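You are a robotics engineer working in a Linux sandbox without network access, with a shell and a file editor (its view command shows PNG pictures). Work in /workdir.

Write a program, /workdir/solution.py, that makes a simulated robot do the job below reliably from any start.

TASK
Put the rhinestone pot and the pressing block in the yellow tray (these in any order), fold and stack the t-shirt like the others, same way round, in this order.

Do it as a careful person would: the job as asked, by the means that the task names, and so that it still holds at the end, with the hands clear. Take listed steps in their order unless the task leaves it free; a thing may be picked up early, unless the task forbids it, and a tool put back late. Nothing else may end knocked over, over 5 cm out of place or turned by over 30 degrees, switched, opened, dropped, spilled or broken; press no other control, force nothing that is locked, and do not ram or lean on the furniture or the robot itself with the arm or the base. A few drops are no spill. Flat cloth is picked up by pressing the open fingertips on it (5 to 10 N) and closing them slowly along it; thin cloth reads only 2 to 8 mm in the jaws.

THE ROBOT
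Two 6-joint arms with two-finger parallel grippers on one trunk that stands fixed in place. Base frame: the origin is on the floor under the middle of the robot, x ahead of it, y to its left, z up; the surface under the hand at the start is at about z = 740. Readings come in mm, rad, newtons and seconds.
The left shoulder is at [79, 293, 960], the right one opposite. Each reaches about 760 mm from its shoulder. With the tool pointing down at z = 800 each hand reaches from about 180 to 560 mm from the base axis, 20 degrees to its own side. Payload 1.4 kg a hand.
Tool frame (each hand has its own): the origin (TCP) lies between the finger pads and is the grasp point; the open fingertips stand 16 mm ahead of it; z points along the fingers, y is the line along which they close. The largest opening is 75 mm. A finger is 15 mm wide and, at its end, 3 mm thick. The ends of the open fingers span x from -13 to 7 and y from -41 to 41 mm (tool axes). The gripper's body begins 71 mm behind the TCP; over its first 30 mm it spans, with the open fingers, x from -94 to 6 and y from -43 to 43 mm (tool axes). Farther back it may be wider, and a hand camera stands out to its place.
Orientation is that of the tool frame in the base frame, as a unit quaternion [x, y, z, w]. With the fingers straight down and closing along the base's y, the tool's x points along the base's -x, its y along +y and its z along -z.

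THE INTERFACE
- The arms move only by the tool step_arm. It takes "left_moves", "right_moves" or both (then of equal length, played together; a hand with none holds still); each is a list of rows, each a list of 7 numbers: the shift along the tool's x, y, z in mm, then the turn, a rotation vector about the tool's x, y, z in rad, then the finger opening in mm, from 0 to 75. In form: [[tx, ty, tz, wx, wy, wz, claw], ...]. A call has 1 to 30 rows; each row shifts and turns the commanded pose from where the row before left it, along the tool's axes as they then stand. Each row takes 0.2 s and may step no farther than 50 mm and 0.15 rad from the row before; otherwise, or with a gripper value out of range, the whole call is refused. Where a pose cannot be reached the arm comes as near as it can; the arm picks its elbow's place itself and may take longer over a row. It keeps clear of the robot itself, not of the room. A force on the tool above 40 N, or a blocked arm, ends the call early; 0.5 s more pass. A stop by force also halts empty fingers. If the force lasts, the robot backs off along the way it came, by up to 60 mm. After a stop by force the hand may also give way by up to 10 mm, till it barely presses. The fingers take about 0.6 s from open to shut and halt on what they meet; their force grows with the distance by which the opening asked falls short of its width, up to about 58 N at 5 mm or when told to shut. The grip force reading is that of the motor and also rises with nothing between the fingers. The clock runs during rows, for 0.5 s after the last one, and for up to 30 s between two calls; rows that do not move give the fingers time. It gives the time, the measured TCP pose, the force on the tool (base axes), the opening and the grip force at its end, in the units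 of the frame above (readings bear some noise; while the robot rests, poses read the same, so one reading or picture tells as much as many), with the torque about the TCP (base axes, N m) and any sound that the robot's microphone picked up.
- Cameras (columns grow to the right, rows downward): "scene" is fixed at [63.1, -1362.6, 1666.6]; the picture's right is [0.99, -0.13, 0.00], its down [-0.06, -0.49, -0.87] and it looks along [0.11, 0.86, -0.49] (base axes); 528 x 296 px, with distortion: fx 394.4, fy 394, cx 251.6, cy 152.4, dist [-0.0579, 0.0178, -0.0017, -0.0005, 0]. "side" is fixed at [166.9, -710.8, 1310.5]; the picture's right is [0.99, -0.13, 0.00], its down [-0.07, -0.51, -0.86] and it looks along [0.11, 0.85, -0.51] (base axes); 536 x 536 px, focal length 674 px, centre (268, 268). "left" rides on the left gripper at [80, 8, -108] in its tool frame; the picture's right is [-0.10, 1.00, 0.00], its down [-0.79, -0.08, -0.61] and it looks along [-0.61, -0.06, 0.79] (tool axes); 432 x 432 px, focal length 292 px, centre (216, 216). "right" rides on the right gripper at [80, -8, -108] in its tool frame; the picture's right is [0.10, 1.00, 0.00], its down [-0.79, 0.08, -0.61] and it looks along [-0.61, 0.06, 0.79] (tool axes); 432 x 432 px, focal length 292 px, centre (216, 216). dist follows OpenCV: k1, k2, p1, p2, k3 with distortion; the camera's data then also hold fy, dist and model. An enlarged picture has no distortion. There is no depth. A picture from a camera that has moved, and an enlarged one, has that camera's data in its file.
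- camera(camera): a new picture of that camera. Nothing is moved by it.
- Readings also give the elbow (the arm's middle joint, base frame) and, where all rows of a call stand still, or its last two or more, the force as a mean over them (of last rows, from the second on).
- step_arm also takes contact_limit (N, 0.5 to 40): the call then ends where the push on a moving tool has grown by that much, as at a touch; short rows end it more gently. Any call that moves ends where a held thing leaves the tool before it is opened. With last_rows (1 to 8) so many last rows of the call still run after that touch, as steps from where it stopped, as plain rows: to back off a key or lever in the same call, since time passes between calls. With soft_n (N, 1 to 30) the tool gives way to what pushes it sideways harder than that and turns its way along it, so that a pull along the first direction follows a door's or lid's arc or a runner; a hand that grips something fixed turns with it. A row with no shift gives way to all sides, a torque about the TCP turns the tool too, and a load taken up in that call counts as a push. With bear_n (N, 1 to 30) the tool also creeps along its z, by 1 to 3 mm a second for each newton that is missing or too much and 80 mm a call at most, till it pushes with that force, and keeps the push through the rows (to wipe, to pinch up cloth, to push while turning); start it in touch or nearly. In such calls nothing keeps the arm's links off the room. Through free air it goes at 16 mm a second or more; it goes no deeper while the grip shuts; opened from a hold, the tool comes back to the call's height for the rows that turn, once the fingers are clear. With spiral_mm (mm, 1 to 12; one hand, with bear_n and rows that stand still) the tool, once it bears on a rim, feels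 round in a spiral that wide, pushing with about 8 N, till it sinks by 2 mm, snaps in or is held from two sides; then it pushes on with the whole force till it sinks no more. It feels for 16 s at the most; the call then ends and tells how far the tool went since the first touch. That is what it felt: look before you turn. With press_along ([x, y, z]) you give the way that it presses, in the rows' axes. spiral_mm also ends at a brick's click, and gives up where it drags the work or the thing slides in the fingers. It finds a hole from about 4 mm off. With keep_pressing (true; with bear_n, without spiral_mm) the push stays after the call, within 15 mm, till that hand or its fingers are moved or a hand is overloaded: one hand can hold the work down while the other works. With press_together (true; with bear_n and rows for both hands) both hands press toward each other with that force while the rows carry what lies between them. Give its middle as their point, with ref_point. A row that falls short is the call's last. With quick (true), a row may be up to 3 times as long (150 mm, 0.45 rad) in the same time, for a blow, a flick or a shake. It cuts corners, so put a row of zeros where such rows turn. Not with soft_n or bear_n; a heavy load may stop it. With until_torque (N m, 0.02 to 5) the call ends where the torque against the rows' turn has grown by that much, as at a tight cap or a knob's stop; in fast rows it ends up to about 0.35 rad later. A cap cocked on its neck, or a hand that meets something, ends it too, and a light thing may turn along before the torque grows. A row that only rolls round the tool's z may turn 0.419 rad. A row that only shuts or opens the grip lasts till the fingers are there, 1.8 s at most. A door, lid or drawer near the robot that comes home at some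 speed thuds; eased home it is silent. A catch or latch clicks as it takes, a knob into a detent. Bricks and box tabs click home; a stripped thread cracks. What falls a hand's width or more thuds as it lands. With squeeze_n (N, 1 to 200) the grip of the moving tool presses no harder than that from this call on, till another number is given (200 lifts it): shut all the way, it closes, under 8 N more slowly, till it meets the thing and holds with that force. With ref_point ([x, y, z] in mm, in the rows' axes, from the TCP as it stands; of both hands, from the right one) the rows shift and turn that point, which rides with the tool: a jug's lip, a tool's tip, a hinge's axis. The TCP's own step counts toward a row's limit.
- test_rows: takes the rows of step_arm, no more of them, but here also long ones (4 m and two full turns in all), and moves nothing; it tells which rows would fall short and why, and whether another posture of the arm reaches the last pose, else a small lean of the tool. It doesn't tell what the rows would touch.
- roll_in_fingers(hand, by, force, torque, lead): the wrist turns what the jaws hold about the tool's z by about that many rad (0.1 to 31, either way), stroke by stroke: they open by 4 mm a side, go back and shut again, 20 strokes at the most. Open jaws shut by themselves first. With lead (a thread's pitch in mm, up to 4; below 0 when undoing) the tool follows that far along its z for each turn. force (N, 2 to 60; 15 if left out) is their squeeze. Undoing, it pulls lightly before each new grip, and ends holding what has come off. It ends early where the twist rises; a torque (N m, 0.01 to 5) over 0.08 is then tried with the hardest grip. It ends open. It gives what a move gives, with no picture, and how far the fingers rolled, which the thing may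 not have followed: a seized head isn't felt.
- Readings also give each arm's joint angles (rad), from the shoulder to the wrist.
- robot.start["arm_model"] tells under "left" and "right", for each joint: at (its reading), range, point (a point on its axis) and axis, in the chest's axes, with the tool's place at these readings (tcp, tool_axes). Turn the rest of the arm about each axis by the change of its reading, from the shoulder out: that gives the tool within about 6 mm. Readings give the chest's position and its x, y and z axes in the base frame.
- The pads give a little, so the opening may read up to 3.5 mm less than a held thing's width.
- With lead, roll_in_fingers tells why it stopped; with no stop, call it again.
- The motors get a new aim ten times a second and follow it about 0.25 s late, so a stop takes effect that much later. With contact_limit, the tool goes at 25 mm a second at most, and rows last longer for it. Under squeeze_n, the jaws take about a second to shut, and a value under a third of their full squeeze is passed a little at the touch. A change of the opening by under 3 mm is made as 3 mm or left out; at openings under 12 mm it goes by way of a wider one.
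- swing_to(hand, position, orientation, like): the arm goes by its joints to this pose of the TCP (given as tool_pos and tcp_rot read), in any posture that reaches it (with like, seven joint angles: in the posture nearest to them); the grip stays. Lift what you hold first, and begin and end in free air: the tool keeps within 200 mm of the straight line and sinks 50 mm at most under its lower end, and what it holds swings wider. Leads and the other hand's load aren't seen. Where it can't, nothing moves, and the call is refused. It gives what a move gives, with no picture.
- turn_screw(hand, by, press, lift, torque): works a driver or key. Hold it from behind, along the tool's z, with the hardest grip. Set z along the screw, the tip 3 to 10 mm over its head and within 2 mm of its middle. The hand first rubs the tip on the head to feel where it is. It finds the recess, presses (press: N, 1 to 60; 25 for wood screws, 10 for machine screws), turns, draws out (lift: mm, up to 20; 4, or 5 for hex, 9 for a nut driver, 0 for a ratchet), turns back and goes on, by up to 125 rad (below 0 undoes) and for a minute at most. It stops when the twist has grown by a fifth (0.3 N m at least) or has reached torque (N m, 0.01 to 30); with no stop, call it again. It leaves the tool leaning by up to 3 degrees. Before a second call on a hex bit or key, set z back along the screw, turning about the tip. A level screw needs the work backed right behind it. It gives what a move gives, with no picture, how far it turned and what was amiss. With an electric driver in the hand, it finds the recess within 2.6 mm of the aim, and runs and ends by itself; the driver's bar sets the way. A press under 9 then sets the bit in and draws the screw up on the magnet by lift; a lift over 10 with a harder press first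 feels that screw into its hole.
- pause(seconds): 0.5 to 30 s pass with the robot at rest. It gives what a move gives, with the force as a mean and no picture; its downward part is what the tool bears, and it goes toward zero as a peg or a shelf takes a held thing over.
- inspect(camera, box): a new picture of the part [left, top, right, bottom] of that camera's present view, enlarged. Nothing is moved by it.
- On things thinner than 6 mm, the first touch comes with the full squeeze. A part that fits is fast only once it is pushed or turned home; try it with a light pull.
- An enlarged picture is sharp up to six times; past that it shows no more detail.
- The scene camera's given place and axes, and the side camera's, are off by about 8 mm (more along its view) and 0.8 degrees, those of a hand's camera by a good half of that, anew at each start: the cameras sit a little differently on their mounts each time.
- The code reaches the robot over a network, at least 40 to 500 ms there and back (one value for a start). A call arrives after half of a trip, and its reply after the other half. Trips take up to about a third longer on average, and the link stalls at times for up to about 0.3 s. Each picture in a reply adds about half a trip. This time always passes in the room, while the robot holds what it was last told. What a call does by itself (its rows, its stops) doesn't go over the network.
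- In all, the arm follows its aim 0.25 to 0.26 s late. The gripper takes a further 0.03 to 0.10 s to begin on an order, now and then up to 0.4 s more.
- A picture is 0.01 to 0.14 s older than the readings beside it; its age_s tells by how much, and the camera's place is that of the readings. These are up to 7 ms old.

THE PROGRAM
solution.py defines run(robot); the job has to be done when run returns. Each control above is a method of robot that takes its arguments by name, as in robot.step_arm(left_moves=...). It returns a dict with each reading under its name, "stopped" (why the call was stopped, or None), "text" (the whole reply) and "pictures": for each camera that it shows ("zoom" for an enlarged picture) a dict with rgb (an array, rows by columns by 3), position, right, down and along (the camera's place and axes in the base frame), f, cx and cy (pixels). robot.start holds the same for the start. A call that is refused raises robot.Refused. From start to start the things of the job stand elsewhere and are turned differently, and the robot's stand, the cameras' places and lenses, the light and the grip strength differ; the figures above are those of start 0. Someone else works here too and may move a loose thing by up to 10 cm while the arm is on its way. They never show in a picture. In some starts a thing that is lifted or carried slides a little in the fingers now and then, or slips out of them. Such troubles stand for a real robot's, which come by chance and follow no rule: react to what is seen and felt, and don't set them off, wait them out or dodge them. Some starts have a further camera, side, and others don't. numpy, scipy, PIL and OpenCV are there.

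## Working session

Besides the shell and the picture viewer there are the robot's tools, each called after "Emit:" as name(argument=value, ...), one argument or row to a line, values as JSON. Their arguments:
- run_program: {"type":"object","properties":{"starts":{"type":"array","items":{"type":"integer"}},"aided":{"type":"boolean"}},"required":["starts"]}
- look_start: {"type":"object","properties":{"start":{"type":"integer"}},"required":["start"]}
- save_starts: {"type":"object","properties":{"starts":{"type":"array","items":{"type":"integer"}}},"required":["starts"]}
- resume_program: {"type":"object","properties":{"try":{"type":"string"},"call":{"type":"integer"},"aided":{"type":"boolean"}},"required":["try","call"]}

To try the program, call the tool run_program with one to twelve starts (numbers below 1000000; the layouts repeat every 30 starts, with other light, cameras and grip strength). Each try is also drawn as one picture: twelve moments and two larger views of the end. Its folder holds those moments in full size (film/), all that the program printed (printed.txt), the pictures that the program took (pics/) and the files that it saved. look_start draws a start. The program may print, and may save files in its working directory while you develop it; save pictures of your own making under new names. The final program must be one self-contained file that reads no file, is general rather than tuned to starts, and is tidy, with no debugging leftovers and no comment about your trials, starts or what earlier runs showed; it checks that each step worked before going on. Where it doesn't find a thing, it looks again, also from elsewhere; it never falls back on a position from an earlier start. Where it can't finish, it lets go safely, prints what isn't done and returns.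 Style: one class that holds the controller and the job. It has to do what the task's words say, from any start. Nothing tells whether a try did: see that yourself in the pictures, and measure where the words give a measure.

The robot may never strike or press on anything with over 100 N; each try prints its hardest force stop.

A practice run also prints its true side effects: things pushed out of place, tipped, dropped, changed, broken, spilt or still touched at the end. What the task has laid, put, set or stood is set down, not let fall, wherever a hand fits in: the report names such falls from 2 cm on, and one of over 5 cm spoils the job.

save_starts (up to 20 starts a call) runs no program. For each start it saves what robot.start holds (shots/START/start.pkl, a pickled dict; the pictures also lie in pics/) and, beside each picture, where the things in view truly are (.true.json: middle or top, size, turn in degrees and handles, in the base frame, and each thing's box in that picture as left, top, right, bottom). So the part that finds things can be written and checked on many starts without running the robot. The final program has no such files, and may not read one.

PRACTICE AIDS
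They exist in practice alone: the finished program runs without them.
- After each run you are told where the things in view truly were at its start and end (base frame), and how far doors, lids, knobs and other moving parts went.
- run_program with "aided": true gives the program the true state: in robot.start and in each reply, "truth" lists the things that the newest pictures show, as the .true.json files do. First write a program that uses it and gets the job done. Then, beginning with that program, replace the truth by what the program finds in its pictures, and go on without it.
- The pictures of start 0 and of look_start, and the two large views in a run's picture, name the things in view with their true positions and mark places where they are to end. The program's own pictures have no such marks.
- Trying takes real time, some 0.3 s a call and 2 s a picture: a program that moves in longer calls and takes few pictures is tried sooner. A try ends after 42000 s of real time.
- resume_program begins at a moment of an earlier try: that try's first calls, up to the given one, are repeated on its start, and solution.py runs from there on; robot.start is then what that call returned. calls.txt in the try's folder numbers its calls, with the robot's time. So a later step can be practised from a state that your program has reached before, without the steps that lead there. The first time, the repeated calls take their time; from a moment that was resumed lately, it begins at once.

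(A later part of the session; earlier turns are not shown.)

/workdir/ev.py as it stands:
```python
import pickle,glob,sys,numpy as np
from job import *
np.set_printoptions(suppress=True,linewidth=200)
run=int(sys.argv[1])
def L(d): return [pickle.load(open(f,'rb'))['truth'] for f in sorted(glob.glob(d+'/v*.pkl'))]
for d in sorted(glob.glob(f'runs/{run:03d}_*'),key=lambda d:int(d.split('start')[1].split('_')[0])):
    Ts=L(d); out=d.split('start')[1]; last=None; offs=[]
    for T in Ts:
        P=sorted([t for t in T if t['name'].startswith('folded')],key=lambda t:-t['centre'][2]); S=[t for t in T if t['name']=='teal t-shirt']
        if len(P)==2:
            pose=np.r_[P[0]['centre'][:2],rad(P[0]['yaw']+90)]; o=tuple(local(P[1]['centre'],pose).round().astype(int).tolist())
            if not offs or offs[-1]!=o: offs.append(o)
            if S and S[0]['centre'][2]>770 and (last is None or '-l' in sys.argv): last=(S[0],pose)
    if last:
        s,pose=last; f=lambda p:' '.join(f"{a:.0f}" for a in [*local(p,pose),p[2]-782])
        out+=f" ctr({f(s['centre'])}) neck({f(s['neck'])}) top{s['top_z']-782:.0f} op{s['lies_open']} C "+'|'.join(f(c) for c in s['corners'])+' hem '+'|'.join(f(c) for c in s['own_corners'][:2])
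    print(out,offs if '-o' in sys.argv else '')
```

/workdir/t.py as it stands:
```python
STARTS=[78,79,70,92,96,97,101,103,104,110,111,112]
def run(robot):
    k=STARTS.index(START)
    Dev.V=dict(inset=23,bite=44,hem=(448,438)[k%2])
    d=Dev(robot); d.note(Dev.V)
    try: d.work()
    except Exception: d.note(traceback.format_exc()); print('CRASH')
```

```bash
cd /workdir && sed -n 300,570p job.py
```

```text
            if norm(x - before) < 4e-4:
                break
        return {hand: x[6 * n:6 * n + 6] for n, hand in enumerate(HANDS) if hand in wishes}, fault

    def home(self, hands):
        return {hand: self.model[hand]["at"] for hand in hands}

    # ---- moving

    def resync(self, hand):
        self.joints[hand] = self.read_joints(hand)
        self.aim[hand] = self.forward(hand, self.joints[hand])[:2]
        self.drag[hand] = np.zeros(6)

    def anchor(self, hand):
        """After a move that was cut short, make the commanded pose a known one again."""
        self.resync(hand)
        like = list(self.now[hand + "_joint angles"])
        like[3] = max(like[3], ELBOW)
        with suppress(self.robot.Refused):
            self.now = self.robot.swing_to(hand=hand, position=list(self.now[hand + "_tool_pos"]),
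                                           orientation=list(self.now[hand + "_tcp_rot"]), like=like)
        self.joints[hand] = self.read_joints(hand)

    def send(self, tracks, **options):
        """Play (joints, opening, push) samples, with joint friction and give fed forward; False if stopped."""
        poses = {}
        for hand, track in tracks.items():
            poses[hand] = [(*self.aim[hand], self.width[hand])]
            for q, width, push in track:
                self.drag[hand] = np.clip(self.drag[hand] + (q - self.joints[hand]) / 0.006, -1, 1)
                self.joints[hand] = q
                p, axes, points, spins = self.forward(hand, q)
                torque = np.cross(spins, p + axes @ TIP - points) @ (-push * UP) / 1000
                aim = q + LAG * self.drag[hand] + torque / STIFFNESS
                limits = self.model[hand]["limits"] + [-0.04, 0.04]
                poses[hand].append((*self.forward(hand, np.clip(aim, *limits.T))[:2], width))
            self.aim[hand], self.width[hand] = poses[hand][-1][:2], poses[hand][-1][2]
        rows = {hand: [] for hand in tracks}
        count = len(next(iter(tracks.values())))
        for i in range(count):
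            legs = {hand: (path[i], path[i + 1]) for hand, path in poses.items()}
            parts = 1 + int(max(max(norm(b[0] - a[0]) / 49, norm(rotvec(a[1].T @ b[1])) / 0.147)
                                for a, b in legs.values()))
            for hand, (a, b) in legs.items():
                turn = rotvec(a[1].T @ b[1]) / parts
                for k in range(parts):
                    shift = (a[1] @ rot(turn * k)).T @ (b[0] - a[0]) / parts
                    rows[hand].append([float(x) for x in (*shift, *turn, np.clip(b[2], 0, 75))])
        for first in range(0, len(next(iter(rows.values()))), 30):
            self.now = self.robot.step_arm(**{hand + "_moves": rows[hand][first:first + 30] for hand in rows}, **options)
            stopped = self.now["stopped"]
            if stopped or "short by" in self.now["text"]:
                self.note("TROUBLE", self.now["text"])  # dev
                for hand in rows:
                    self.anchor(hand)
                if stopped or count == 1:
                    return not stopped
                reached = np.argmin([sum(norm(track[i][0] - self.joints[hand]) for hand, track in tracks.items())
                                     for i in range(count)])
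                return self.send({hand: track[min(reached + 2, count - 1):] for hand, track in tracks.items()}, **options)
        return True

    def follow(self, paths, level=0.0, **options):
        """Run along (fingertip place, axes, opening, push) samples, one per row."""
        tracks, q = {hand: [] for hand in paths}, None
        for samples in zip(*paths.values()):
            wishes = dict(zip(paths, samples))
            q, fault = self.arrange(wishes, q, level=level)
            if fault > 5: self.note("FAULT", round(fault), [w[0].round() for w in wishes.values()])  # dev
            for hand, wish in wishes.items():
                tracks[hand].append((q[hand], *wish[2:]))
        return self.send(tracks, **options)

    def line(self, targets, step=30.0, rows=1, rest=0, push=(0.0, 0.0), **options):
        """Straight lines to (fingertip place, axes, opening); None keeps a part as it is."""
        ends = {}
        for hand, target in targets.items():
            start = (*self.goal(hand), self.width[hand])
            end = [a if b is None else b for a, b in zip(start, target)]
            ends[hand] = start, end
            rows = max(rows, int(norm(end[0] - start[0]) / step) + 1, int(norm(rotvec(start[1].T @ end[1])) / 0.11) + 1)
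        shares = np.r_[np.arange(1, rows + 1) / rows, np.ones(rest)]
        return self.follow({
            hand: [(a[0] + (b[0] - a[0]) * t, blend(a[1], b[1], t), a[2] + (b[2] - a[2]) * t,
                    push[0] + (push[1] - push[0]) * t) for t in shares] for hand, (a, b) in ends.items()}, **options)

    def shift(self, hands, by, back=0.0, **options):
        """Move the hands by a vector, and back along their fingers."""
        return self.line({hand: (self.goal(hand)[0] + by - back * self.goal(hand)[1][:, 2], None, None)
                          for hand in hands}, **options)

    def jaws(self, hands, opening, **options):
        return self.line({hand: (None, None, opening) for hand in hands}, **options)

    def travel(self, targets, rest=2):
        """Move through free air by the joints, giving way where the arms would come too close."""
        wishes = {hand: (np.array(p, float), axes) for hand, (p, axes, _) in targets.items()}
        ends, fault = self.arrange(wishes, self.home(wishes))
        if fault > 5: self.note("FAULT goal", round(fault), [w[0].round() for w in wishes.values()])  # dev
        for _ in range(3):
            rows = 1 + int(max(max(np.abs(q - self.joints[hand]).max() / 0.12,
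                                   norm(wishes[hand][0] - self.goal(hand)[0]) / 42) for hand, q in ends.items()))
            tracks, q = {hand: [] for hand in ends}, None
            for t in np.r_[np.arange(1, rows + 1) / rows, np.ones(rest)]:
                between = {hand: self.joints[hand] + (end - self.joints[hand]) * t for hand, end in ends.items()}
                q, fault = self.arrange({hand: self.fingertips(hand, between[hand]) for hand in ends}, q or between, 0.15)
                if fault > 10: self.note("FAULT way", round(fault))  # dev
                for hand, (_, _, opening) in targets.items():
                    tracks[hand].append((q[hand] if t < 1 else ends[hand], opening, 0.0))
            if self.send(tracks):
                return
            self.shift(ends, 40 * UP)
        raise RuntimeError("an arm's way is blocked")

    def park(self, *hands):
        for hand in hands:
            place = np.array([260.0, 400.0 * SIDE[hand] - 50, 945.0])
            if self.goal(hand)[0][2] < 880:
                self.shift([hand], (900 - self.goal(hand)[0][2]) * UP)
            if norm(self.goal(hand)[0] - place) > 20:
                self.travel({hand: (place, tool(), 75.0)}, rest=0)

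    # ---- seeing

    def look(self, hand):
        return self.view(hand, self.robot.camera(camera=hand)["pictures"][hand])

    def peek(self, hand, target, yaw=None, height=1130.0):
        """The views (one, or none if out of reach) that have the table point target ahead of the fingers."""
        self.park(OTHER[hand])
        if yaw is None:
            yaw = bearing(target[:2] - self.model[hand]["points"][0, :2]) / 2
        for z in np.arange(height, 940, -20.0):
            for tilt in rad([0, 8, 16, 24]):
                axes = tool(yaw, tilt)
                sight = axes @ [-0.36, 0, 0.93]
                p = np.r_[target[:2], TABLE] + sight * (z - TABLE) / sight[2] - axes @ ([80, 0, -108] - TIP)
                if p[0] > 215 and self.arrange({hand: (p, axes)}, self.home([hand]), turning=200)[1] < 1:
                    self.travel({hand: (p, axes, 75.0)})
                    return [self.look(hand)]
        return []

    def view(self, hand, picture):
        """A hand camera's picture with the camera's place in the tool frame, as it is read."""
        p = np.array(self.now[hand + "_tool_pos"])
        axes = Rotation.from_quat(self.now[hand + "_tcp_rot"]).as_matrix()
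        view = dict(hand=hand, q=self.read_joints(hand), f=picture["f"],
                    rgb=cv2.GaussianBlur(picture["rgb"].astype(np.float32), (0, 0), 0.8),
                    centre=np.array([picture["cx"], picture["cy"]]) - 0.5,
                    mount=axes.T @ (picture["position"] - p),
                    mount_axes=axes.T @ np.array([picture[k] for k in ("right", "down", "along")]).T)
        return self.locate(view, self.error[hand])

    def mounted(self, view, error):
        return dict(view, position=view["mount"] + view["mount_axes"] @ error[6:9],
                    axes=view["mount_axes"] @ rot(error[9:]))

    def locate(self, view, error):
        p, axes = self.forward(view["hand"], view["q"] + error[:6])[:2]
        view = self.mounted(view, error)
        return dict(view, position=p + axes @ view["position"], axes=axes @ view["axes"])

    def find_fingers(self, views):
        """The pixels that the open gripper hides in every view, and its two fingertips."""
        score = np.max([np.maximum(v["rgb"].max(-1) / (0.62 * np.percentile(v["rgb"][..., 1], 90)),
                                   tealness(v["rgb"]) / 0.1) for v in views], 0)
        mask = cv2.morphologyEx((score < 1).astype(np.uint8), cv2.MORPH_OPEN, np.ones((2, 2)))
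        mask[:150] = 0
        labels = cv2.connectedComponents(mask)[1]
        tips = []
        for left, right in ((90, 216), (216, 340)):
            count = np.bincount(labels[260:300, left:right].ravel())
            count[0] = 0
            ys, xs = np.nonzero(labels[:300, left:right] == count.argmax())
            tips.append((xs[ys < ys.min() + 4].mean() + left, ys.min()))
        return cv2.dilate(mask, np.ones((7, 7))) > 0, np.array(tips)

    def cloth_edges(self, view):
        """Pixels where cloth ends against the table, and pixels just outside them."""
        rgb = view["rgb"]
        mask = cv2.morphologyEx((tealness(rgb) > 0.09).astype(np.uint8), cv2.MORPH_OPEN, np.ones((3, 3)))
        found = [np.zeros((0, 4))]
        for contour in cv2.findContours(mask, cv2.RETR_EXTERNAL, cv2.CHAIN_APPROX_NONE)[0]:
            if len(contour) > 60:
                c = contour[:, 0].astype(float)
                along = np.roll(c, -3, 0) - np.roll(c, 3, 0)
                out = along[:, ::-1] * [-1, 1] / (np.linalg.norm(along, axis=1)[:, None] + 1e-9)
                probe = np.round(c + 5 * out).astype(int)
                inside = (probe >= 0).all(1) & (probe < mask.shape[::-1]).all(1)
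                c, out, (x, y) = c[inside], out[inside], probe[inside].T
                free = ~self.hidden[view["hand"]][y, x] & (rgb[y, x, 0] > 0.5 * np.median(rgb[..., 1][mask > 0]))
                found.append(np.c_[c + 0.6 * out, c + 2 * out][free])
        return np.split(np.vstack(found), 2, axis=1)

    def paint(self, view, colour):
        """+1 for the pixels of that colour, -1 for the others, 0 for those that can't tell."""
        rgb, seen = view["rgb"], ~self.hidden[view["hand"]]
        teal = tealness(rgb) > 0.1
        bare = rgb[seen & ~teal]
        r, g, b = np.moveaxis(rgb / np.median(bare[bare[:, 1] >= np.percentile(bare[:, 1], 30)], 0), -1, 0)
        warm, ruddy = r - b > 0.25 * r + 0.02, r - g > 0.38 * (r - b)
        if colour == "dark":
            shade = r / (cv2.morphologyEx(r, cv2.MORPH_CLOSE, np.ones((25, 25))) + 0.01)
            vote = np.where(teal, -1, np.clip((0.68 - shade) / 0.15, -1, 1))
        elif colour == "yellow":
            vote = np.where(warm, 1.0 - ruddy, np.where((r < 0.4) & ~teal, 0, -1))
        else:
            vote = np.where(teal if colour == "teal" else warm & ruddy, 1, -1)
        return (vote * seen).astype(np.float32)

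    def match(self, views, name, near=None, radius=0.0):
        """The pose at which the thing's outline best fits the views, and how well (1 at best)."""
        colour, polygons, heights, angles = LOOKS[name]
        cell = 5.0 if colour == "teal" else 2.0
        xs, ys = np.arange(100, self.corner[0], cell), np.arange(-850, self.corner[1], cell)
        angles = rad(angles) + (near[2] if name == "stack" else 0)
        grid = np.stack([*np.meshgrid(xs, ys, indexing="ij"), np.full((len(xs), len(ys)), TABLE)], -1)
        total, count = np.zeros((2, len(xs), len(ys)), np.float32)
        for view in views:
            paint = self.paint(view, colour)
            vote = np.min([cv2.remap(paint, np.nan_to_num(project(view, grid + z * UP), nan=-9).astype(np.float32),
                                     None, cv2.INTER_LINEAR) for z in heights], 0)
            total, count = total + vote, count + np.abs(vote)
        seen = total / np.maximum(count, 1)
        middle = (polygons[0].min(0) + polygons[0].max(0)) / 2
        half = int(np.linalg.norm(polygons[0] - middle, axis=1).max() / cell) + 8
        best = (-np.inf, None)
        for angle in angles:
            shape = np.zeros((2 * half + 1,) * 2, np.uint8)
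            corners = [placed(polygon - middle, np.array([0, 0, angle])) / cell + half for polygon in polygons]
            cv2.fillPoly(shape, [np.round(c[:, ::-1] * 16).astype(np.int32) for c in corners], 1, shift=4)
            around = cv2.dilate(shape, np.ones((9, 9))) - shape
            kernel = (shape / shape.sum() - around / around.sum()) / 2
            score = cv2.filter2D(seen, -1, kernel.astype(np.float32), borderType=cv2.BORDER_CONSTANT)
            if near is not None:
                score[np.linalg.norm(grid[..., :2] - near[:2], axis=-1) > radius] = -1
            at = np.unravel_index(score.argmax(), score.shape)
            if score[at] > best[0]:
                best = score[at], np.r_[placed(-middle, np.r_[grid[at][:2], angle]), angle]
        self.note("match", name, best[1][:2].round(), np.degrees(best[1][2]).round(), round(float(best[0]), 2))  # dev
        return best[1], float(best[0])

    def rim(self, views, low, high):
        """Points and outward normals of the cloth's outline; its edges reach from height low to high."""
        found = [np.zeros((0, 4))]
        for view in views:
            edge, outside = self.cloth_edges(view)
            out = (ground(view, outside, low) - ground(view, edge, low))[:, :2]
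            near, far = ground(view, edge, low)[:, :2], ground(view, edge, high)[:, :2]
            averted = ((near - view["position"][:2]) * out).sum(1, keepdims=True) > 0
            found.append(np.c_[np.where(averted, far, near), out / np.linalg.norm(out, axis=1)[:, None]])
        return np.vstack(found)

    def calibrate(self, views, tips, shirt):
        """Fit joint offsets, camera mounts and the shirt's pose to its outline in all views."""
        points, normals = outline_points(SHIRT)
        tree = cKDTree(np.c_[points, 30 * normals])
        edges = [[e[::max(1, len(e) // 90)] for e in self.cloth_edges(v)] for v in views]
        spread = np.r_[rad([0.7, 0.8, 1.2, 2.5, 2.0, 3.0]), 3, 3, 8, rad([0.5, 0.5, 0.5])]
        spread = np.r_[spread, spread, 60, 60, 0.15]

        def unpack(x):
            x = x * spread
            errors = dict(left=x[:12], right=x[12:24])
            return errors, shirt + x[24:], [self.locate(v, errors[v["hand"]]) for v in views]

        def pair(x, gate):
            _, pose, located = unpack(x)
            pairs = []
            for view, (edge, outside) in zip(located, edges):
```

```bash
cd /workdir && sed -n 570,842p job.py
```

```text
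            for view, (edge, outside) in zip(located, edges):
                a, b = (local(ground(view, e, TABLE + 3), pose) for e in (edge, outside))
                distance, index = tree.query(np.c_[a, 30 * (b - a) / np.linalg.norm(b - a, axis=1)[:, None]])
                pairs.append((edge[distance < gate], index[distance < gate]))
            return pairs

        def misfit(x, pairs):
            errors, pose, located = unpack(x)
            gaps = []
            for view, (edge, index) in zip(located, pairs):
                seen = ground(view, edge, TABLE + 3)
                gap = ((local(seen, pose) - points[index]) * normals[index]).sum(1)
                gaps.append(gap * view["f"] / np.linalg.norm(seen - view["position"], axis=1))
            return np.concatenate(gaps), errors

        def residual(x, pairs, scale):
            gaps, errors = misfit(x, pairs)
            parts = [x, np.sign(gaps) * np.sqrt(np.log1p((gaps / scale) ** 2)) * 0.6]
            for hand in tips:
                view = self.mounted(next(v for v in views if v["hand"] == hand), errors[hand])
                parts.append((project(view, FINGERTIPS) - tips[hand]).ravel() / 1.2)
            return np.concatenate(parts)

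        x = np.zeros(27)
        for gate, scale in ((70, 15), (50, 10), (35, 6), (25, 3), (18, 2), (15, 1.5)):
            pairs = pair(x, gate)
            x = least_squares(residual, x, args=(pairs, scale), max_nfev=5).x
        self.error, pose, _ = unpack(x)
        return pose, float(np.median(np.abs(misfit(x, pairs)[0])))

    def survey(self):
        """Find the flat shirt, and learn from it where the hands and their cameras truly are."""
        views = [self.view(hand, self.robot.start["pictures"][hand]) for hand in HANDS]
        for x, y in ((300, -50), (360, -130), (360, 30)):
            self.travel({"left": ([x, y + 250, 985], tool(rad(-25)), 75), "right": ([x, y - 250, 985], tool(rad(15)), 75)})
            views += [self.look(hand) for hand in HANDS]
            for hand in HANDS:
                self.hidden[hand] = self.find_fingers([v for v in views if v["hand"] == hand])[0]
            shirt, score = self.match(views, "shirt")
            if score < 0.3:
                continue
            tips = {}
            for hand, side in SIDE.items():
                for u, v, yaw, z in ((250, 170, 15, 1130), (150, 120, -75, 1050), (330, 60, -35, 1100), (290, 190, -20, 980)):
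                    views += self.peek(hand, placed([u, side * v], shirt), rad(yaw * side), z)
                self.hidden[hand], tips[hand] = self.find_fingers([v for v in views if v["hand"] == hand])
            self.shirt, misfit = self.calibrate(views, tips, shirt)
            self.note("shirt", self.shirt.round(3), "misfit", round(misfit, 2))  # dev
            if misfit < 2:
                x, y = self.shirt[:2] + CORNER
                self.blocks["back wall"] = np.array([x + 500, y, 0]), (500, 3000), 3000
                self.blocks["side wall"] = np.array([x, y + 500, 0]), (3000, 500), 3000
                self.corner = np.array([x, y])
                return
        raise RuntimeError("the t-shirt was not found")

    def seek(self, name, hand, spots, radius, height, good):
        """Look at one spot after the other till the thing is found, then at the thing itself from a height."""
        for spot in spots:
            views = self.peek(hand, spot)
            pose, score = self.match(views, name, spot, radius)
            if score > 0.28 and (score < good + 0.1 or norm(pose[:2] - spot[:2]) > 70):
                views = self.peek(hand, pose, height=height)
                pose, score = self.match(views, name, pose, 110)
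            if score > good:
                return pose, views
        raise RuntimeError(f"the {name} was not found")

    def find(self, name):
        """The tray or one of the loose things."""
        spots = [placed(spot, self.shirt) for spot in ((180, 330), (100, 470), (100, 200), (330, 430), (320, 150))]
        self.seen[name] = self.seek(name, "left", [self.seen.get(name, spots[0]), *spots], 260, 1020, 0.5)[0]

    def find_pile(self, name, spots, radius):
        """The pose of the pile, or of the stack that it is with the t-shirt on it, and its outline."""
        pose, views = self.seek(name, "right", spots, radius, 1130, 0.42)
        self.mosaic(views, pose, PILE_TOP + 10 + 20 * (name == "stack"), 200, name)  # dev
        edge = self.rim(views, *(TABLE + np.array(LOOKS[name][2]) - 2))
        return align(edge, FOLDED, pose), edge

    # ---- the tray

    def in_tray(self, name):
        corners = oblong(*2 * LOOSE[name][0]) if name == "block" else LID
        return (np.abs(local(placed(corners, self.seen[name]), self.seen["tray"])) < TRAY - 2).all()

    def slot(self, name, height):
        return np.r_[placed([LOOSE[name][1], 0], self.seen["tray"]), TABLE + height]

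    def strain(self, place, axes):
        """By how many mm and degrees the left hand falls short of a pose."""
        q, fault = self.arrange({"left": (place, axes)}, self.home(["left"]), turning=200)
        return fault + np.degrees(norm(rotvec(self.fingertips("left", q["left"])[1].T @ axes)))

    def plan_grip(self, name, opening):
        """Tool axes to take the thing with, clear of its neighbours, and axes to set it down with."""
        thing, tray = self.seen[name], self.seen["tray"]
        place = np.r_[thing[:2], TABLE + 8]
        near = [(pose, LOOSE[other][0], TABLE + 37) for other, pose in self.seen.items() if other in LOOSE and other != name]
        near += [(np.r_[placed([0, side * (TRAY[1] - 3)], tray), tray[2]], (TRAY[0], 3), TABLE + 24) for side in (1, -1)]
        near += [(np.r_[placed([side * (TRAY[0] - 3), 0], tray), tray[2]], (3, TRAY[1]), TABLE + 24) for side in (1, -1)]
        fingers = np.array([(x, side * (opening / 2 + 4), z) for side in (1, -1)
                            for x, z in ((10, 0), (-10, 0), (-27, -18), (-44, -36))])
        takes = thing[2] + rad([0, 180]) if name == "block" else rad(np.arange(-120, 121, 30))
        puts = tray[2] + rad([0, 180] if name == "block" else [0, 25, -25, 180])
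        options = []
        for tilt in rad([10, 20, 0, 30, -10, -20]):
            cost, put = min((self.strain(self.slot(name, 12), tool(yaw, tilt)) + 0.1 * k, yaw) for k, yaw in enumerate(puts))
            for yaw in takes:
                axes = tool(yaw, tilt)
                room = min(block_gap(block, place + fingers @ axes.T)[0].min() for block in near)
                options.append((cost + self.strain(place, axes) + max(0, 14 - room) + abs(tilt - 0.2) + abs(wrap(yaw - put)) / 3,
                                axes, tool(put, tilt)))
        self.note("grip cost", round(min(o[0] for o in options), 1))  # dev
        return min(options, key=lambda option: option[0])[1:]

    def carries(self, name):
        return abs(self.now["left_width"] - 2 * LOOSE[name][0][1]) < 8

    def settle(self, place, **options):
        """Bring the left fingertips to a place, and make up for what they stay off it."""
        done = self.line({"left": (place, None, None)}, step=12, rest=2, **options)
        off = place - self.pose("left")[0]
        return done and (norm(off) < 4 or self.shift(["left"], np.clip(off, -8, 8) * 0.7, rest=2))

    def let_go(self, opening):
        self.jaws(["left"], opening, rest=1)
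        self.shift(["left"], 45 * UP, step=15)
        self.shift(["left"], 60 * UP)

    def move_to_tray(self, name):
        """One attempt; whatever goes wrong, the hand ends open above the table."""
        opening = 2 * LOOSE[name][0][1] + 28
        for _ in range(4):
            before = self.seen[name]
            take, put = self.plan_grip(name, opening)
            self.travel({"left": (np.r_[before[:2], TABLE + 100], take, 75.0)})
            pose, score = self.match([self.look("left")], name, before, 130)
            if score < 0.45:
                return
            self.seen[name] = pose
            if norm(pose[:2] - before[:2]) < 20 and (name == "pot" or abs(wrap(pose[2] - before[2], np.pi)) < 0.2):
                break
        else:
            return
        if name == "block":
            take = rot(wrap(pose[2] - before[2], np.pi) * UP) @ take
        place = np.r_[pose[:2], TABLE + 9]
        self.line({"left": (place + 45 * UP, take, opening)}, step=20, rest=2)
        pose, score = self.match([self.look("left")], name, pose, 130)
        if score > 0.35 and norm(pose[:2] - place[:2]) > 14:
            return self.shift(["left"], 60 * UP)
        if not self.settle(place) or self.pose("left")[0][2] > place[2] + 9:
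            return self.let_go(opening)
        self.jaws(["left"], 0.0, rest=2, squeeze_n=16)
        self.shot("take", place, 150)  # dev
        height = self.pose("left")[0][2] - TABLE
        if not self.carries(name) or not self.shift(["left"], 44 * UP, step=15, rest=1):
            return self.let_go(opening)
        tray = self.seen["tray"]
        for _ in range(3):
            if not self.line({"left": (self.slot(name, height + 44), put, None)}, step=20, rest=2) or not self.carries(name):
                return self.let_go(opening)
            view = [self.look("left")]
            pose, score = self.match(view, "tray", tray, 140)
            if score < max(0.25, self.match(view, "tray", self.seen["tray"], 12)[1] + 0.15):
                break
            self.seen["tray"] = pose
            put = rot(wrap(pose[2] - tray[2], np.pi) * UP) @ put
            tray = pose
        self.settle(self.slot(name, height + 30))
        self.line({"left": (self.slot(name, height + 2), None, None)}, step=8, rest=2)
        if self.pose("left")[0][2] > TABLE + height + 16:
            self.shift(["left"], 45 * UP, step=15)
            self.line({"left": (place + 44 * UP, take, None)}, step=20)
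            self.settle(place)
        self.seen[name] = np.r_[self.pose("left")[0][:2], tray[2]]
        self.shot("put", self.slot(name, 0), 150)  # dev
        self.let_go(opening - 10)

    def fill_tray(self):
        for _ in range(9):
            for name in ("tray", *LOOSE):
                self.find(name)
            left = [name for name in LOOSE if not self.in_tray(name)]
            if not left:
                return
            self.move_to_tray(left[0])
        raise RuntimeError(f"the {left[0]} would not go in the tray")

    def tray_edge(self):
        return placed(oblong(*2 * TRAY), self.seen["tray"])[:, 1].min()

    # ---- the shirt

    def holds(self, hand):
        return self.now[hand + "_width"] > 0.9

    def pinch(self, grips, opening, thickness=0.9):
        """Pinch cloth of at least that thickness by its edge. grips gives each hand's (place for the
        inner finger, outward direction, tool axes); returns where the inner fingers came down."""
        caught, hands = {}, list(grips)
        middle = np.mean([grip[0] for grip in grips.values()], 0)
        for deeper in (0, 12, 24):
            spots = {hand: grips[hand][0] + grips[hand][1] * (opening / 2 - deeper)
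                     + np.clip(middle - grips[hand][0], -50, 50) * deeper / 100 for hand in hands}
            wishes = {hand: (np.r_[spots[hand], TABLE + 3], grips[hand][2]) for hand in hands}
            q = self.arrange(wishes, self.arrange(wishes, self.home(hands), 0.1, 400)[0], level=300)[0]
            axes = {hand: self.fingertips(hand, q[hand])[1] for hand in hands}

            def at(height):
                return {hand: (np.r_[spots[hand], TABLE + height + 10 * abs(axes[hand][2, 0])], axes[hand], opening)
                        for hand in hands}

            if deeper:
                self.line(at(35), step=15)
            else:
                self.travel(at(65), rest=0)
            push = 5 + deeper / 8
            self.line(at(12), step=20, rest=1)
            self.line(at(2), rows=3, rest=2, push=(0, push))
            caught.update({hand: self.pose(hand)[0][:2] - grips[hand][1] * opening / 2 for hand in hands})
            for _ in range(3):
                if self.jaws(hands, 0.0, rows=3, push=(push, push), squeeze_n=200):
                    break
            self.shift(hands, 14 * UP, rows=2, rest=1)
            hands = [hand for hand in hands if not self.holds(hand) or deeper < 24 and self.now[hand + "_width"] < thickness]
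            if not hands:
                return caught
            self.note("MISSED", hands)  # dev
            self.jaws(hands, opening)
            self.shift(hands, 25 * UP)
        raise RuntimeError("the cloth could not be pinched")

    def scan(self):
        """Views of the shirt from hem to collar."""
        views = self.peek("left", placed([130, 0], self.shirt)) + self.peek("right", placed([350, 0], self.shirt))
        self.mosaic(views, placed([220, 0], self.shirt))  # dev
        return views

    def turn_over(self, side, spots, crease, drag=0.0):
        """Pinch the shirt's edge at spots (along, across) and lay it over the crease, drawing the
        shirt toward that side by drag on the way."""
        out = heading(self.shirt[2] + side * np.pi / 2)
        places = {hand: placed([u, side * v], self.shirt) for hand, (u, v) in spots.items()}
        self.park(*HANDS)
        caught = self.pinch({hand: (place, out[:2], tool(self.shirt[2], rad(np.interp(place[0], [520, 630], [0, 25]))))
                             for hand, place in places.items()}, 40.0)
        hands = sorted(spots, key=lambda hand: spots[hand][0])
        start = {hand: self.goal(hand)[1] for hand in hands}
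        held = {hand: local(caught[hand], self.shirt) * [1, side] for hand in hands}
        self.note("held", {h: p.round() for h, p in held.items()})  # dev
        self.shirt[:2] += np.mean([self.pose(hand)[0][:2] - caught[hand] for hand in hands], 0)

        def point(hand, across, height):
            return np.r_[placed([held[hand][0] + 5, side * across], self.shirt), TABLE + 4 + height]

        def arc(hand, angle):
            line = np.interp(held[hand][0], [0, 430], crease)
            radius = held[hand][1] - line
            return point(hand, line + radius * np.cos(angle), (0.75 * radius + 13) * np.sin(angle) + 9 * angle / np.pi)

        first = rad(30)
        if drag > 20:
            self.line({hand: (point(hand, 0.64 * v, 0.6 * v), start[hand], None) for hand, (_, v) in held.items()})
            self.shirt[:2] += drag * out[:2]
            self.line({hand: (point(hand, 0.784 * v, 0.6 * v), start[hand], None) for hand, (_, v) in held.items()},
                      step=20, rest=1)
            first = rad(80)
        self.line({hand: (arc(hand, first), start[hand], None) for hand in hands}, rows=2)
        end = {hand: rot(heading(self.shirt[2]) * side * rad(30 * (SIDE[hand] != side))) @ start[hand] for hand in hands}
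        self.follow({hand: [(arc(hand, first + (np.pi - first) * t), blend(start[hand], end[hand], min(1, 1.3 * t)), 0.0, 0.0)
                            for t in np.r_[np.linspace(0.1, 1, 10), 1]] for hand in hands})
```

```bash
cd /workdir && cat job.py dev.py t.py | cmp - solution.py && echo same && ls runs | tail -3
```

```text
same
024_start92
024_start96
024_start97
```

Emit:
run_program(
  starts=[78,79,70,92,96,97,101,103,104,110,111,112],
  aided=true,
)

```text
start 78: the program ran to its end; ended at 490 s after 231 calls; force stops 0; side effects: none; picture: runs/025_start78/film.png
truly, at the start (base frame, mm): rhinestone pot middle [348.0, 248.0, 756.0], turned 24.0 degrees; yellow tray top [535.0, 196.0, 744.0], turned -119.0 degrees; pressing block middle [374.0, 100.0, 753.0], turned -93.0 degrees; teal t-shirt middle [543.0, -170.0, 742.0], its own corners (two of the hem, then the upper outer ends) [[312.0, -337.0, 742.0], [312.0, -4.0, 742.0], [658.0, 82.0, 743.0], [658.0, -422.0, 743.0]], the middle of its top edge [746.0, -170.0, 742.0], 100% lying open; yellow tray middle [535.0, 196.0, 752.0], turned -119.0 degrees
truly, at the end (base frame, mm): rhinestone pot middle [573.0, 178.0, 760.0], turned 27.0 degrees; yellow tray top [535.0, 196.0, 744.0], turned -119.0 degrees; pressing block middle [510.0, 213.0, 757.0], turned -29.0 degrees; teal t-shirt middle [423.0, -551.0, 797.0], its own corners (two of the hem, then the upper outer ends) [[495.0, -510.0, 788.0], [525.0, -589.0, 794.0], [466.0, -500.0, 811.0], [456.0, -610.0, 793.0]], the middle of its top edge [529.0, -564.0, 785.0], 25% lying open; folded teal t-shirt middle [457.0, -551.0, 771.0], turned -91.0 degrees; folded teal t-shirt middle [468.0, -553.0, 750.0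], turned -92.0 degrees; yellow tray middle [535.0, 196.0, 752.0], turned -119.0 degrees

start 79: the program ran to its end; ended at 503 s after 252 calls; force stops 0; side effects: none; picture: runs/025_start79/film.png
truly, at the start (base frame, mm): rhinestone pot middle [405.0, 402.0, 756.0], turned -50.0 degrees; yellow tray top [487.0, 268.0, 744.0], turned -90.0 degrees; pressing block middle [323.0, 227.0, 753.0], turned -8.0 degrees; teal t-shirt middle [443.0, -70.0, 742.0], its own corners (two of the hem, then the upper outer ends) [[212.0, -237.0, 742.0], [212.0, 96.0, 742.0], [558.0, 182.0, 743.0], [558.0, -322.0, 743.0]], the middle of its top edge [646.0, -70.0, 742.0], 100% lying open; yellow tray middle [487.0, 268.0, 752.0], turned -90.0 degrees
truly, at the end (base frame, mm): rhinestone pot middle [529.0, 272.0, 760.0], turned -136.0 degrees; yellow tray top [487.0, 268.0, 744.0], turned -90.0 degrees; pressing block middle [461.0, 267.0, 757.0], turned 1.0 degrees; teal t-shirt middle [468.0, -457.0, 795.0], its own corners (two of the hem, then the upper outer ends) [[554.0, -397.0, 788.0], [564.0, -474.0, 787.0], [504.0, -390.0, 805.0], [518.0, -514.0, 792.0]], the middle of its top edge [579.0, -437.0, 783.0], 26% lying open; folded teal t-shirt middle [490.0, -456.0, 771.0], turned -81.0 degrees; yellow tray middle [487.0, 268.0, 752.0], turned -90.0 degrees; folded teal t-shirt middle [502.0, -450.0, 750.0], turned -81.0 degrees

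start 70: the program ran to its end; ended at 464 s after 229 calls; force stops 0; side effects: none; picture: runs/025_start70/film.png
truly, at the start (base frame, mm): rhinestone pot middle [259.0, 252.0, 756.0], turned -107.0 degrees; yellow tray top [487.0, 218.0, 744.0], turned -90.0 degrees; pressing block middle [323.0, 155.0, 753.0], turned 10.0 degrees; teal t-shirt middle [443.0, -120.0, 742.0], its own corners (two of the hem, then the upper outer ends) [[212.0, -287.0, 742.0], [212.0, 46.0, 742.0], [558.0, 132.0, 743.0], [558.0, -372.0, 743.0]], the middle of its top edge [646.0, -120.0, 742.0], 100% lying open; yellow tray middle [487.0, 218.0, 752.0], turned -90.0 degrees
truly, at the end (base frame, mm): rhinestone pot middle [535.0, 216.0, 760.0], turned -168.0 degrees; yellow tray top [487.0, 218.0, 744.0], turned -90.0 degrees; pressing block middle [458.0, 215.0, 757.0], turned -1.0 degrees; teal t-shirt middle [438.0, -498.0, 795.0], its own corners (two of the hem, then the upper outer ends) [[506.0, -445.0, 786.0], [532.0, -554.0, 790.0], [510.0, -455.0, 792.0], [494.0, -546.0, 800.0]], the middle of its top edge [560.0, -499.0, 783.0], 30% lying open; folded teal t-shirt middle [449.0, -498.0, 771.0], turned -88.0 degrees; folded teal t-shirt middle [462.0, -495.0, 750.0], turned -88.0 degrees; yellow tray middle [487.0, 218.0, 752.0], turned -90.0 degrees

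start 92: the program ran to its end; ended at 492 s after 246 calls; force stops 1, the hardest at 60 N; side effects: none; picture: runs/025_start92/film.png
truly, at the start (base frame, mm): rhinestone pot middle [457.0, 309.0, 756.0], turned -174.0 degrees; yellow tray top [587.0, 218.0, 744.0], turned -90.0 degrees; pressing block middle [384.0, 151.0, 753.0], turned 147.0 degrees; teal t-shirt middle [543.0, -120.0, 742.0], its own corners (two of the hem, then the upper outer ends) [[312.0, -287.0, 742.0], [312.0, 46.0, 742.0], [658.0, 132.0, 743.0], [658.0, -372.0, 743.0]], the middle of its top edge [746.0, -120.0, 742.0], 100% lying open; yellow tray middle [587.0, 218.0, 752.0], turned -90.0 degrees
truly, at the end (base frame, mm): rhinestone pot middle [651.0, 214.0, 760.0], turned -175.0 degrees; yellow tray top [589.0, 216.0, 744.0], turned -91.0 degrees; pressing block middle [545.0, 217.0, 757.0], turned -180.0 degrees; teal t-shirt middle [453.0, -513.0, 796.0], its own corners (two of the hem, then the upper outer ends) [[568.0, -472.0, 790.0], [514.0, -587.0, 793.0], [468.0, -536.0, 793.0], [469.0, -532.0, 787.0]], the middle of its top edge [567.0, -539.0, 783.0], 29% lying open; folded teal t-shirt middle [488.0, -528.0, 771.0], turned -101.0 degrees; folded teal t-shirt middle [497.0, -530.0, 750.0], turned -99.0 degrees; yellow tray middle [589.0, 216.0, 752.0], turned -91.0 degrees

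start 96: the program ran to its end; ended at 485 s after 217 calls; force stops 0; side effects: none; picture: runs/025_start96/film.png
truly, at the start (base frame, mm): rhinestone pot middle [507.0, 419.0, 756.0], turned -152.0 degrees; yellow tray top [587.0, 268.0, 744.0], turned -90.0 degrees; pressing block middle [425.0, 195.0, 753.0], turned -82.0 degrees; teal t-shirt middle [543.0, -70.0, 742.0], its own corners (two of the hem, then the upper outer ends) [[312.0, -237.0, 742.0], [312.0, 96.0, 742.0], [658.0, 182.0, 743.0], [658.0, -322.0, 743.0]], the middle of its top edge [746.0, -70.0, 742.0], 100% lying open; yellow tray middle [587.0, 268.0, 752.0], turned -90.0 degrees
truly, at the end (base frame, mm): rhinestone pot middle [634.0, 272.0, 760.0], turned -152.0 degrees; yellow tray top [587.0, 268.0, 744.0], turned -90.0 degrees; pressing block middle [558.0, 267.0, 757.0], turned -2.0 degrees; teal t-shirt middle [449.0, -462.0, 795.0], its own corners (two of the hem, then the upper outer ends) [[530.0, -396.0, 789.0], [542.0, -513.0, 794.0], [491.0, -416.0, 801.0], [495.0, -505.0, 799.0]], the middle of its top edge [559.0, -435.0, 783.0], 28% lying open; folded teal t-shirt middle [467.0, -462.0, 771.0], turned -79.0 degrees; folded teal t-shirt middle [479.0, -454.0, 750.0], turned -80.0 degrees; yellow tray middle [587.0, 268.0, 752.0], turned -90.0 degrees

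start 97: the program ran to its end; ended at 477 s after 227 calls; force stops 0; side effects: none; picture: runs/025_start97/film.png
truly, at the start (base frame, mm): rhinestone pot middle [365.0, 263.0, 756.0], turned 100.0 degrees; yellow tray top [587.0, 168.0, 744.0], turned -90.0 degrees; pressing block middle [417.0, 172.0, 753.0], turned 12.0 degrees; teal t-shirt middle [543.0, -170.0, 742.0], its own corners (two of the hem, then the upper outer ends) [[312.0, -337.0, 742.0], [312.0, -4.0, 742.0], [658.0, 82.0, 743.0], [658.0, -422.0, 743.0]], the middle of its top edge [746.0, -170.0, 742.0], 100% lying open; yellow tray middle [587.0, 168.0, 752.0], turned -90.0 degrees
truly, at the end (base frame, mm): rhinestone pot middle [627.0, 175.0, 760.0], turned 100.0 degrees; yellow tray top [587.0, 168.0, 744.0], turned -90.0 degrees; pressing block middle [561.0, 168.0, 757.0], turned -1.0 degrees; teal t-shirt middle [482.0, -568.0, 795.0], its own corners (two of the hem, then the upper outer ends) [[534.0, -475.0, 785.0], [597.0, -591.0, 789.0], [555.0, -535.0, 794.0], [524.0, -601.0, 790.0]], the middle of its top edge [585.0, -521.0, 780.0], 29% lying open; folded teal t-shirt middle [482.0, -573.0, 771.0], turned -67.0 degrees; folded teal t-shirt middle [492.0, -570.0, 750.0], turned -68.0 degrees; yellow tray middle [587.0, 168.0, 752.0], turned -90.0 degrees

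start 101: the program ran to its end; ended at 448 s after 214 calls; force stops 0; side effects: none; picture: runs/025_start101/film.png
truly, at the start (base frame, mm): rhinestone pot middle [362.0, 352.0, 756.0], turned 91.0 degrees; yellow tray top [522.0, 317.0, 744.0], turned -93.0 degrees; pressing block middle [364.0, 262.0, 753.0], turned -109.0 degrees; teal t-shirt middle [543.0, -70.0, 742.0], its own corners (two of the hem, then the upper outer ends) [[312.0, -237.0, 742.0], [312.0, 96.0, 742.0], [658.0, 182.0, 743.0], [658.0, -322.0, 743.0]], the middle of its top edge [746.0, -70.0, 742.0], 100% lying open; yellow tray middle [522.0, 317.0, 752.0], turned -93.0 degrees
truly, at the end (base frame, mm): rhinestone pot middle [563.0, 318.0, 760.0], turned 89.0 degrees; yellow tray top [522.0, 317.0, 744.0], turned -93.0 degrees; pressing block middle [491.0, 322.0, 757.0], turned 176.0 degrees; teal t-shirt middle [471.0, -445.0, 797.0], its own corners (two of the hem, then the upper outer ends) [[565.0, -403.0, 796.0], [565.0, -503.0, 787.0], [521.0, -397.0, 804.0], [501.0, -510.0, 805.0]], the middle of its top edge [578.0, -428.0, 789.0], 26% lying open; folded teal t-shirt middle [477.0, -438.0, 771.0], turned -85.0 degrees; folded teal t-shirt middle [490.0, -434.0, 750.0], turned -86.0 degrees; yellow tray middle [522.0, 317.0, 752.0], turned -93.0 degrees

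start 103: the program ran to its end; ended at 487 s after 217 calls; force stops 0; side effects: none; picture: runs/025_start103/film.png
truly, at the start (base frame, mm): rhinestone pot middle [338.0, 358.0, 756.0], turned -160.0 degrees; yellow tray top [537.0, 268.0, 744.0], turned -90.0 degrees; pressing block middle [410.0, 357.0, 753.0], turned 80.0 degrees; teal t-shirt middle [493.0, -70.0, 742.0], its own corners (two of the hem, then the upper outer ends) [[262.0, -237.0, 742.0], [262.0, 96.0, 742.0], [608.0, 182.0, 743.0], [608.0, -322.0, 743.0]], the middle of its top edge [696.0, -70.0, 742.0], 100% lying open; yellow tray middle [537.0, 268.0, 752.0], turned -90.0 degrees
truly, at the end (base frame, mm): rhinestone pot middle [589.0, 270.0, 760.0], turned -160.0 degrees; yellow tray top [537.0, 268.0, 744.0], turned -90.0 degrees; pressing block middle [503.0, 268.0, 757.0], turned 0.0 degrees; teal t-shirt middle [483.0, -441.0, 794.0], its own corners (two of the hem, then the upper outer ends) [[577.0, -400.0, 785.0], [550.0, -516.0, 797.0], [553.0, -404.0, 796.0], [532.0, -495.0, 797.0]], the middle of its top edge [596.0, -462.0, 783.0], 28% lying open; folded teal t-shirt middle [496.0, -451.0, 771.0], turned -104.0 degrees; folded teal t-shirt middle [505.0, -457.0, 750.0], turned -103.0 degrees; yellow tray middle [537.0, 268.0, 752.0], turned -90.0 degrees

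start 104: the program ran to its end; ended at 460 s after 217 calls; force stops 0; side effects: none; picture: runs/025_start104/film.png
truly, at the start (base frame, mm): rhinestone pot middle [304.0, 172.0, 756.0], turned -69.0 degrees; yellow tray top [537.0, 218.0, 744.0], turned -90.0 degrees; pressing block middle [410.0, 109.0, 753.0], turned -154.0 degrees; teal t-shirt middle [493.0, -120.0, 742.0], its own corners (two of the hem, then the upper outer ends) [[262.0, -287.0, 742.0], [262.0, 46.0, 742.0], [608.0, 132.0, 743.0], [608.0, -372.0, 743.0]], the middle of its top edge [696.0, -120.0, 742.0], 100% lying open; yellow tray middle [537.0, 218.0, 752.0], turned -90.0 degrees; folded teal t-shirt middle [446.0, -502.0, 771.0], turned -72.0 degrees
truly, at the end (base frame, mm): rhinestone pot middle [583.0, 217.0, 760.0], turned -100.0 degrees; yellow tray top [537.0, 218.0, 744.0], turned -90.0 degrees; pressing block middle [504.0, 218.0, 757.0], turned 178.0 degrees; teal t-shirt middle [432.0, -505.0, 794.0], its own corners (two of the hem, then the upper outer ends) [[513.0, -443.0, 786.0], [522.0, -558.0, 787.0], [486.0, -469.0, 797.0], [480.0, -537.0, 789.0]], the middle of its top edge [545.0, -485.0, 783.0], 28% lying open; folded teal t-shirt middle [439.0, -507.0, 771.0], turned -86.0 degrees; folded teal t-shirt middle [452.0, -502.0, 750.0], turned -86.0 degrees; yellow tray middle [537.0, 218.0, 752.0], turned -90.0 degrees

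start 110: the program ran to its end; ended at 568 s after 259 calls; force stops 0; side effects: none; picture: runs/025_start110/film.png
truly, at the start (base frame, mm): rhinestone pot middle [283.0, 136.0, 756.0], turned 86.0 degrees; yellow tray top [487.0, 168.0, 744.0], turned -90.0 degrees; pressing block middle [257.0, 46.0, 753.0], turned -79.0 degrees; teal t-shirt middle [443.0, -170.0, 742.0], its own corners (two of the hem, then the upper outer ends) [[212.0, -337.0, 742.0], [212.0, -4.0, 742.0], [558.0, 82.0, 743.0], [558.0, -422.0, 743.0]], the middle of its top edge [646.0, -170.0, 742.0], 100% lying open; yellow tray middle [487.0, 168.0, 752.0], turned -90.0 degrees
truly, at the end (base frame, mm): rhinestone pot middle [535.0, 166.0, 760.0], turned 73.0 degrees; yellow tray top [487.0, 168.0, 744.0], turned -90.0 degrees; pressing block middle [461.0, 169.0, 757.0], turned 1.0 degrees; teal t-shirt middle [377.0, -544.0, 798.0], its own corners (two of the hem, then the upper outer ends) [[424.0, -477.0, 787.0], [475.0, -539.0, 792.0], [399.0, -476.0, 801.0], [443.0, -572.0, 797.0]], the middle of its top edge [484.0, -498.0, 783.0], 26% lying open; folded teal t-shirt middle [392.0, -535.0, 771.0], turned -61.0 degrees; folded teal t-shirt middle [401.0, -533.0, 750.0], turned -63.0 degrees; yellow tray middle [487.0, 168.0, 752.0], turned -90.0 degrees

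start 111: the program ran to its end; ended at 509 s after 232 calls; force stops 0; side effects: none; picture: runs/025_start111/film.png
truly, at the start (base frame, mm): rhinestone pot middle [279.0, 60.0, 756.0], turned 24.0 degrees; yellow tray top [487.0, 168.0, 744.0], turned -90.0 degrees; pressing block middle [267.0, 159.0, 753.0], turned 69.0 degrees; teal t-shirt middle [443.0, -170.0, 742.0], its own corners (two of the hem, then the upper outer ends) [[212.0, -337.0, 742.0], [212.0, -4.0, 742.0], [558.0, 82.0, 743.0], [558.0, -422.0, 743.0]], the middle of its top edge [646.0, -170.0, 742.0], 100% lying open; yellow tray middle [487.0, 168.0, 752.0], turned -90.0 degrees; folded teal t-shirt middle [494.0, -537.0, 771.0], turned -93.0 degrees
truly, at the end (base frame, mm): rhinestone pot middle [530.0, 171.0, 760.0], turned -7.0 degrees; yellow tray top [487.0, 168.0, 744.0], turned -90.0 degrees; pressing block middle [452.0, 171.0, 757.0], turned 0.0 degrees; teal t-shirt middle [492.0, -522.0, 796.0], its own corners (two of the hem, then the upper outer ends) [[586.0, -434.0, 782.0], [582.0, -571.0, 786.0], [542.0, -475.0, 803.0], [552.0, -571.0, 796.0]], the middle of its top edge [606.0, -549.0, 783.0], 27% lying open; folded teal t-shirt middle [495.0, -531.0, 771.0], turned -94.0 degrees; folded teal t-shirt middle [506.0, -535.0, 750.0], turned -95.0 degrees; yellow tray middle [487.0, 168.0, 752.0], turned -90.0 degrees

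start 112: the program ran to its end; ended at 528 s after 225 calls; force stops 0; side effects: none; picture: runs/025_start112/film.png
truly, at the start (base frame, mm): rhinestone pot middle [318.0, 342.0, 756.0], turned 67.0 degrees; yellow tray top [487.0, 268.0, 744.0], turned -90.0 degrees; pressing block middle [260.0, 194.0, 753.0], turned -168.0 degrees; teal t-shirt middle [443.0, -70.0, 742.0], its own corners (two of the hem, then the upper outer ends) [[212.0, -237.0, 742.0], [212.0, 96.0, 742.0], [558.0, 182.0, 743.0], [558.0, -322.0, 743.0]], the middle of its top edge [646.0, -70.0, 742.0], 100% lying open; yellow tray middle [487.0, 268.0, 752.0], turned -90.0 degrees
truly, at the end (base frame, mm): rhinestone pot middle [539.0, 271.0, 760.0], turned 68.0 degrees; yellow tray top [487.0, 268.0, 744.0], turned -90.0 degrees; pressing block middle [465.0, 266.0, 757.0], turned -180.0 degrees; teal t-shirt middle [362.0, -470.0, 795.0], its own corners (two of the hem, then the upper outer ends) [[442.0, -406.0, 786.0], [453.0, -495.0, 790.0], [392.0, -412.0, 795.0], [410.0, -506.0, 790.0]], the middle of its top edge [478.0, -461.0, 783.0], 27% lying open; folded teal t-shirt middle [374.0, -469.0, 771.0], turned -84.0 degrees; folded teal t-shirt middle [388.0, -463.0, 750.0], turned -84.0 degrees; yellow tray middle [487.0, 268.0, 752.0], turned -90.0 degrees
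```

```bash
cd /workdir && python ev.py 25; python c10.py 25; grep -l -E "TROUBLE|MISSED|REFOLD" runs/025_*/log.txt; grep -h -E "TROUBLE|MISSED|REFOLD|beyond" runs/025_*/log.txt | cut -c1-300; cat runs/025_*/printed.txt
```

```text
70 ctr(-11 1 13) neck(110 -4 1) top34 op0.3 C 96 95 6|-121 75 25|-99 -78 13|100 -105 3 hem 59 51 4|81 -59 8 
78 ctr(-34 0 15) neck(71 -12 2) top45 op0.25 C 37 98 6|-123 72 36|-114 -82 17|84 -81 7 hem 38 43 7|68 -37 12 
79 ctr(-22 4 13) neck(90 5 1) top33 op0.26 C 85 96 8|-124 78 10|-111 -76 28|84 -86 13 hem 73 49 6|70 -30 5 
92 ctr(-38 9 14) neck(78 5 1) top44 op0.29 C 81 96 11|-125 89 12|-117 -87 26|60 -94 7 hem 67 71 9|37 -52 10 
96 ctr(-18 3 13) neck(95 9 1) top35 op0.27 C 82 99 12|-116 84 21|-106 -78 23|97 -79 4 hem 74 53 7|64 -63 12 
97 ctr(3 3 13) neck(115 9 -2) top37 op0.29 C 106 99 5|-105 83 16|-92 -74 18|110 -82 5 hem 85 70 3|101 -60 7 
101 ctr(-7 -6 15) neck(100 2 7) top34 op0.26 C 94 82 12|-107 74 13|-102 -77 21|96 -97 14 hem 91 28 14|82 -71 5 
103 ctr(-16 7 12) neck(100 13 1) top32 op0.28 C 78 111 3|-125 74 14|-106 -82 21|96 -88 4 hem 67 71 3|68 -50 15 
104 ctr(-8 2 12) neck(106 16 1) top30 op0.29 C 86 105 4|-119 73 9|-102 -85 21|103 -93 4 hem 77 58 5|80 -56 5 
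110 ctr(-17 -0 16) neck(99 -11 1) top38 op0.26 C 94 76 17|-121 71 17|-107 -77 26|100 -92 6 hem 57 36 5|72 -43 11 
111 ctr(-3 9 14) neck(111 -10 1) top37 op0.28 C 104 99 8|-100 78 14|-102 -76 17|120 -66 1 hem 87 102 0|90 -34 4 
112 ctr(-11 1 12) neck(105 -2 1) top35 op0.27 C 86 97 8|-116 67 22|-101 -85 17|106 -84 5 hem 75 56 4|77 -34 9 
025_start70 44 pile len 210 | near -125 far 121 len 246 | true fold-neck 220 shoulders 200 fold w 155 | packet 233
025_start78 44 pile len 211 | near -129 far 97 len 226 | true fold-neck 189 shoulders 184 fold w 154 | packet 225
025_start79 44 pile len 210 | near -128 far 104 len 233 | true fold-neck 208 shoulders 182 fold w 154 | packet 224
025_start92 44 pile len 211 | near -135 far 96 len 231 | true fold-neck 200 shoulders 192 fold w 176 | packet 220
025_start96 44 pile len 210 | near -124 far 113 len 237 | true fold-neck 207 shoulders 179 fold w 162 | packet 222
025_start97 44 pile len 211 | near -122 far 112 len 235 | true fold-neck 214 shoulders 181 fold w 158 | packet 230
025_start101 44 pile len 211 | near -114 far 113 len 226 | true fold-neck 204 shoulders 180 fold w 151 | packet 226
025_start103 44 pile len 212 | near -129 far 117 len 246 | true fold-neck 216 shoulders 200 fold w 157 | packet 232
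025_start104 44 pile len 211 | near -120 far 123 len 242 | true fold-neck 218 shoulders 199 fold w 158 | packet 225
025_start110 44 pile len 211 | near -127 far 111 len 238 | true fold-neck 213 shoulders 168 fold w 149 | packet 226
025_start111 44 pile len 212 | near -116 far 125 len 241 | true fold-neck 213 shoulders 166 fold w 155 | packet 227
025_start112 44 pile len 211 | near -121 far 115 len 236 | true fold-neck 213 shoulders 182 fold w 152 | packet 228
[ 211. -124.  112.  236.  210.  184.  157.  226.] [ 1.  6.  9.  6.  8. 11.  7.  4.]
runs/025_start110/log.txt
runs/025_start78/log.txt
runs/025_start79/log.txt
runs/025_start92/log.txt
   beyond [-7. -1.  2.]
   beyond [-5.  0.  6.]
   beyond [-4.  5.  7.]
   TROUBLE ['stopped in row 7 (left hand): the held thing left the tool; the commanded pose is now the measured one']
   TROUBLE ['left hand out of reach, approached as far as the arm can: row 1 (row 1: the arm would meet the other arm; short by 23.0 mm and 0.017 rad)']
   beyond [-6. -3.  2.]
   beyond [-6. -0. 10.]
   beyond [-6. -1.  3.]
   beyond [-4.  5.  7.]
   TROUBLE ['right hand out of reach, approached as far as the arm can: row 1 (row 1: the arm would meet the other arm; short by 13.0 mm and 0.017 rad)']
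   MISSED ['left']
   beyond [-10.   1.   4.]
   TROUBLE ['stopped in row 7 (left hand): the held thing left the tool; the commanded pose is now the measured one']
   beyond [-8. -3. -2.]
   TROUBLE ['stopped in row 3 (left hand): the held thing left the tool; the commanded pose is now the measured one']
   REFOLD {'left': (np.float64(338.61470165993524), np.float64(174.91338921302145))}
   MISSED ['left']
   TROUBLE ['stops so far: 1, the hardest at 60 N', 'stopped in row 1 (left hand): the force on the tool passed its limit at 60 N (the readings are from after the stop); the commanded pose is now the measured one']
   beyond [-3. 13. 14.]
   beyond [-7. -2.  3.]
   beyond [-6.  7. 17.]
```

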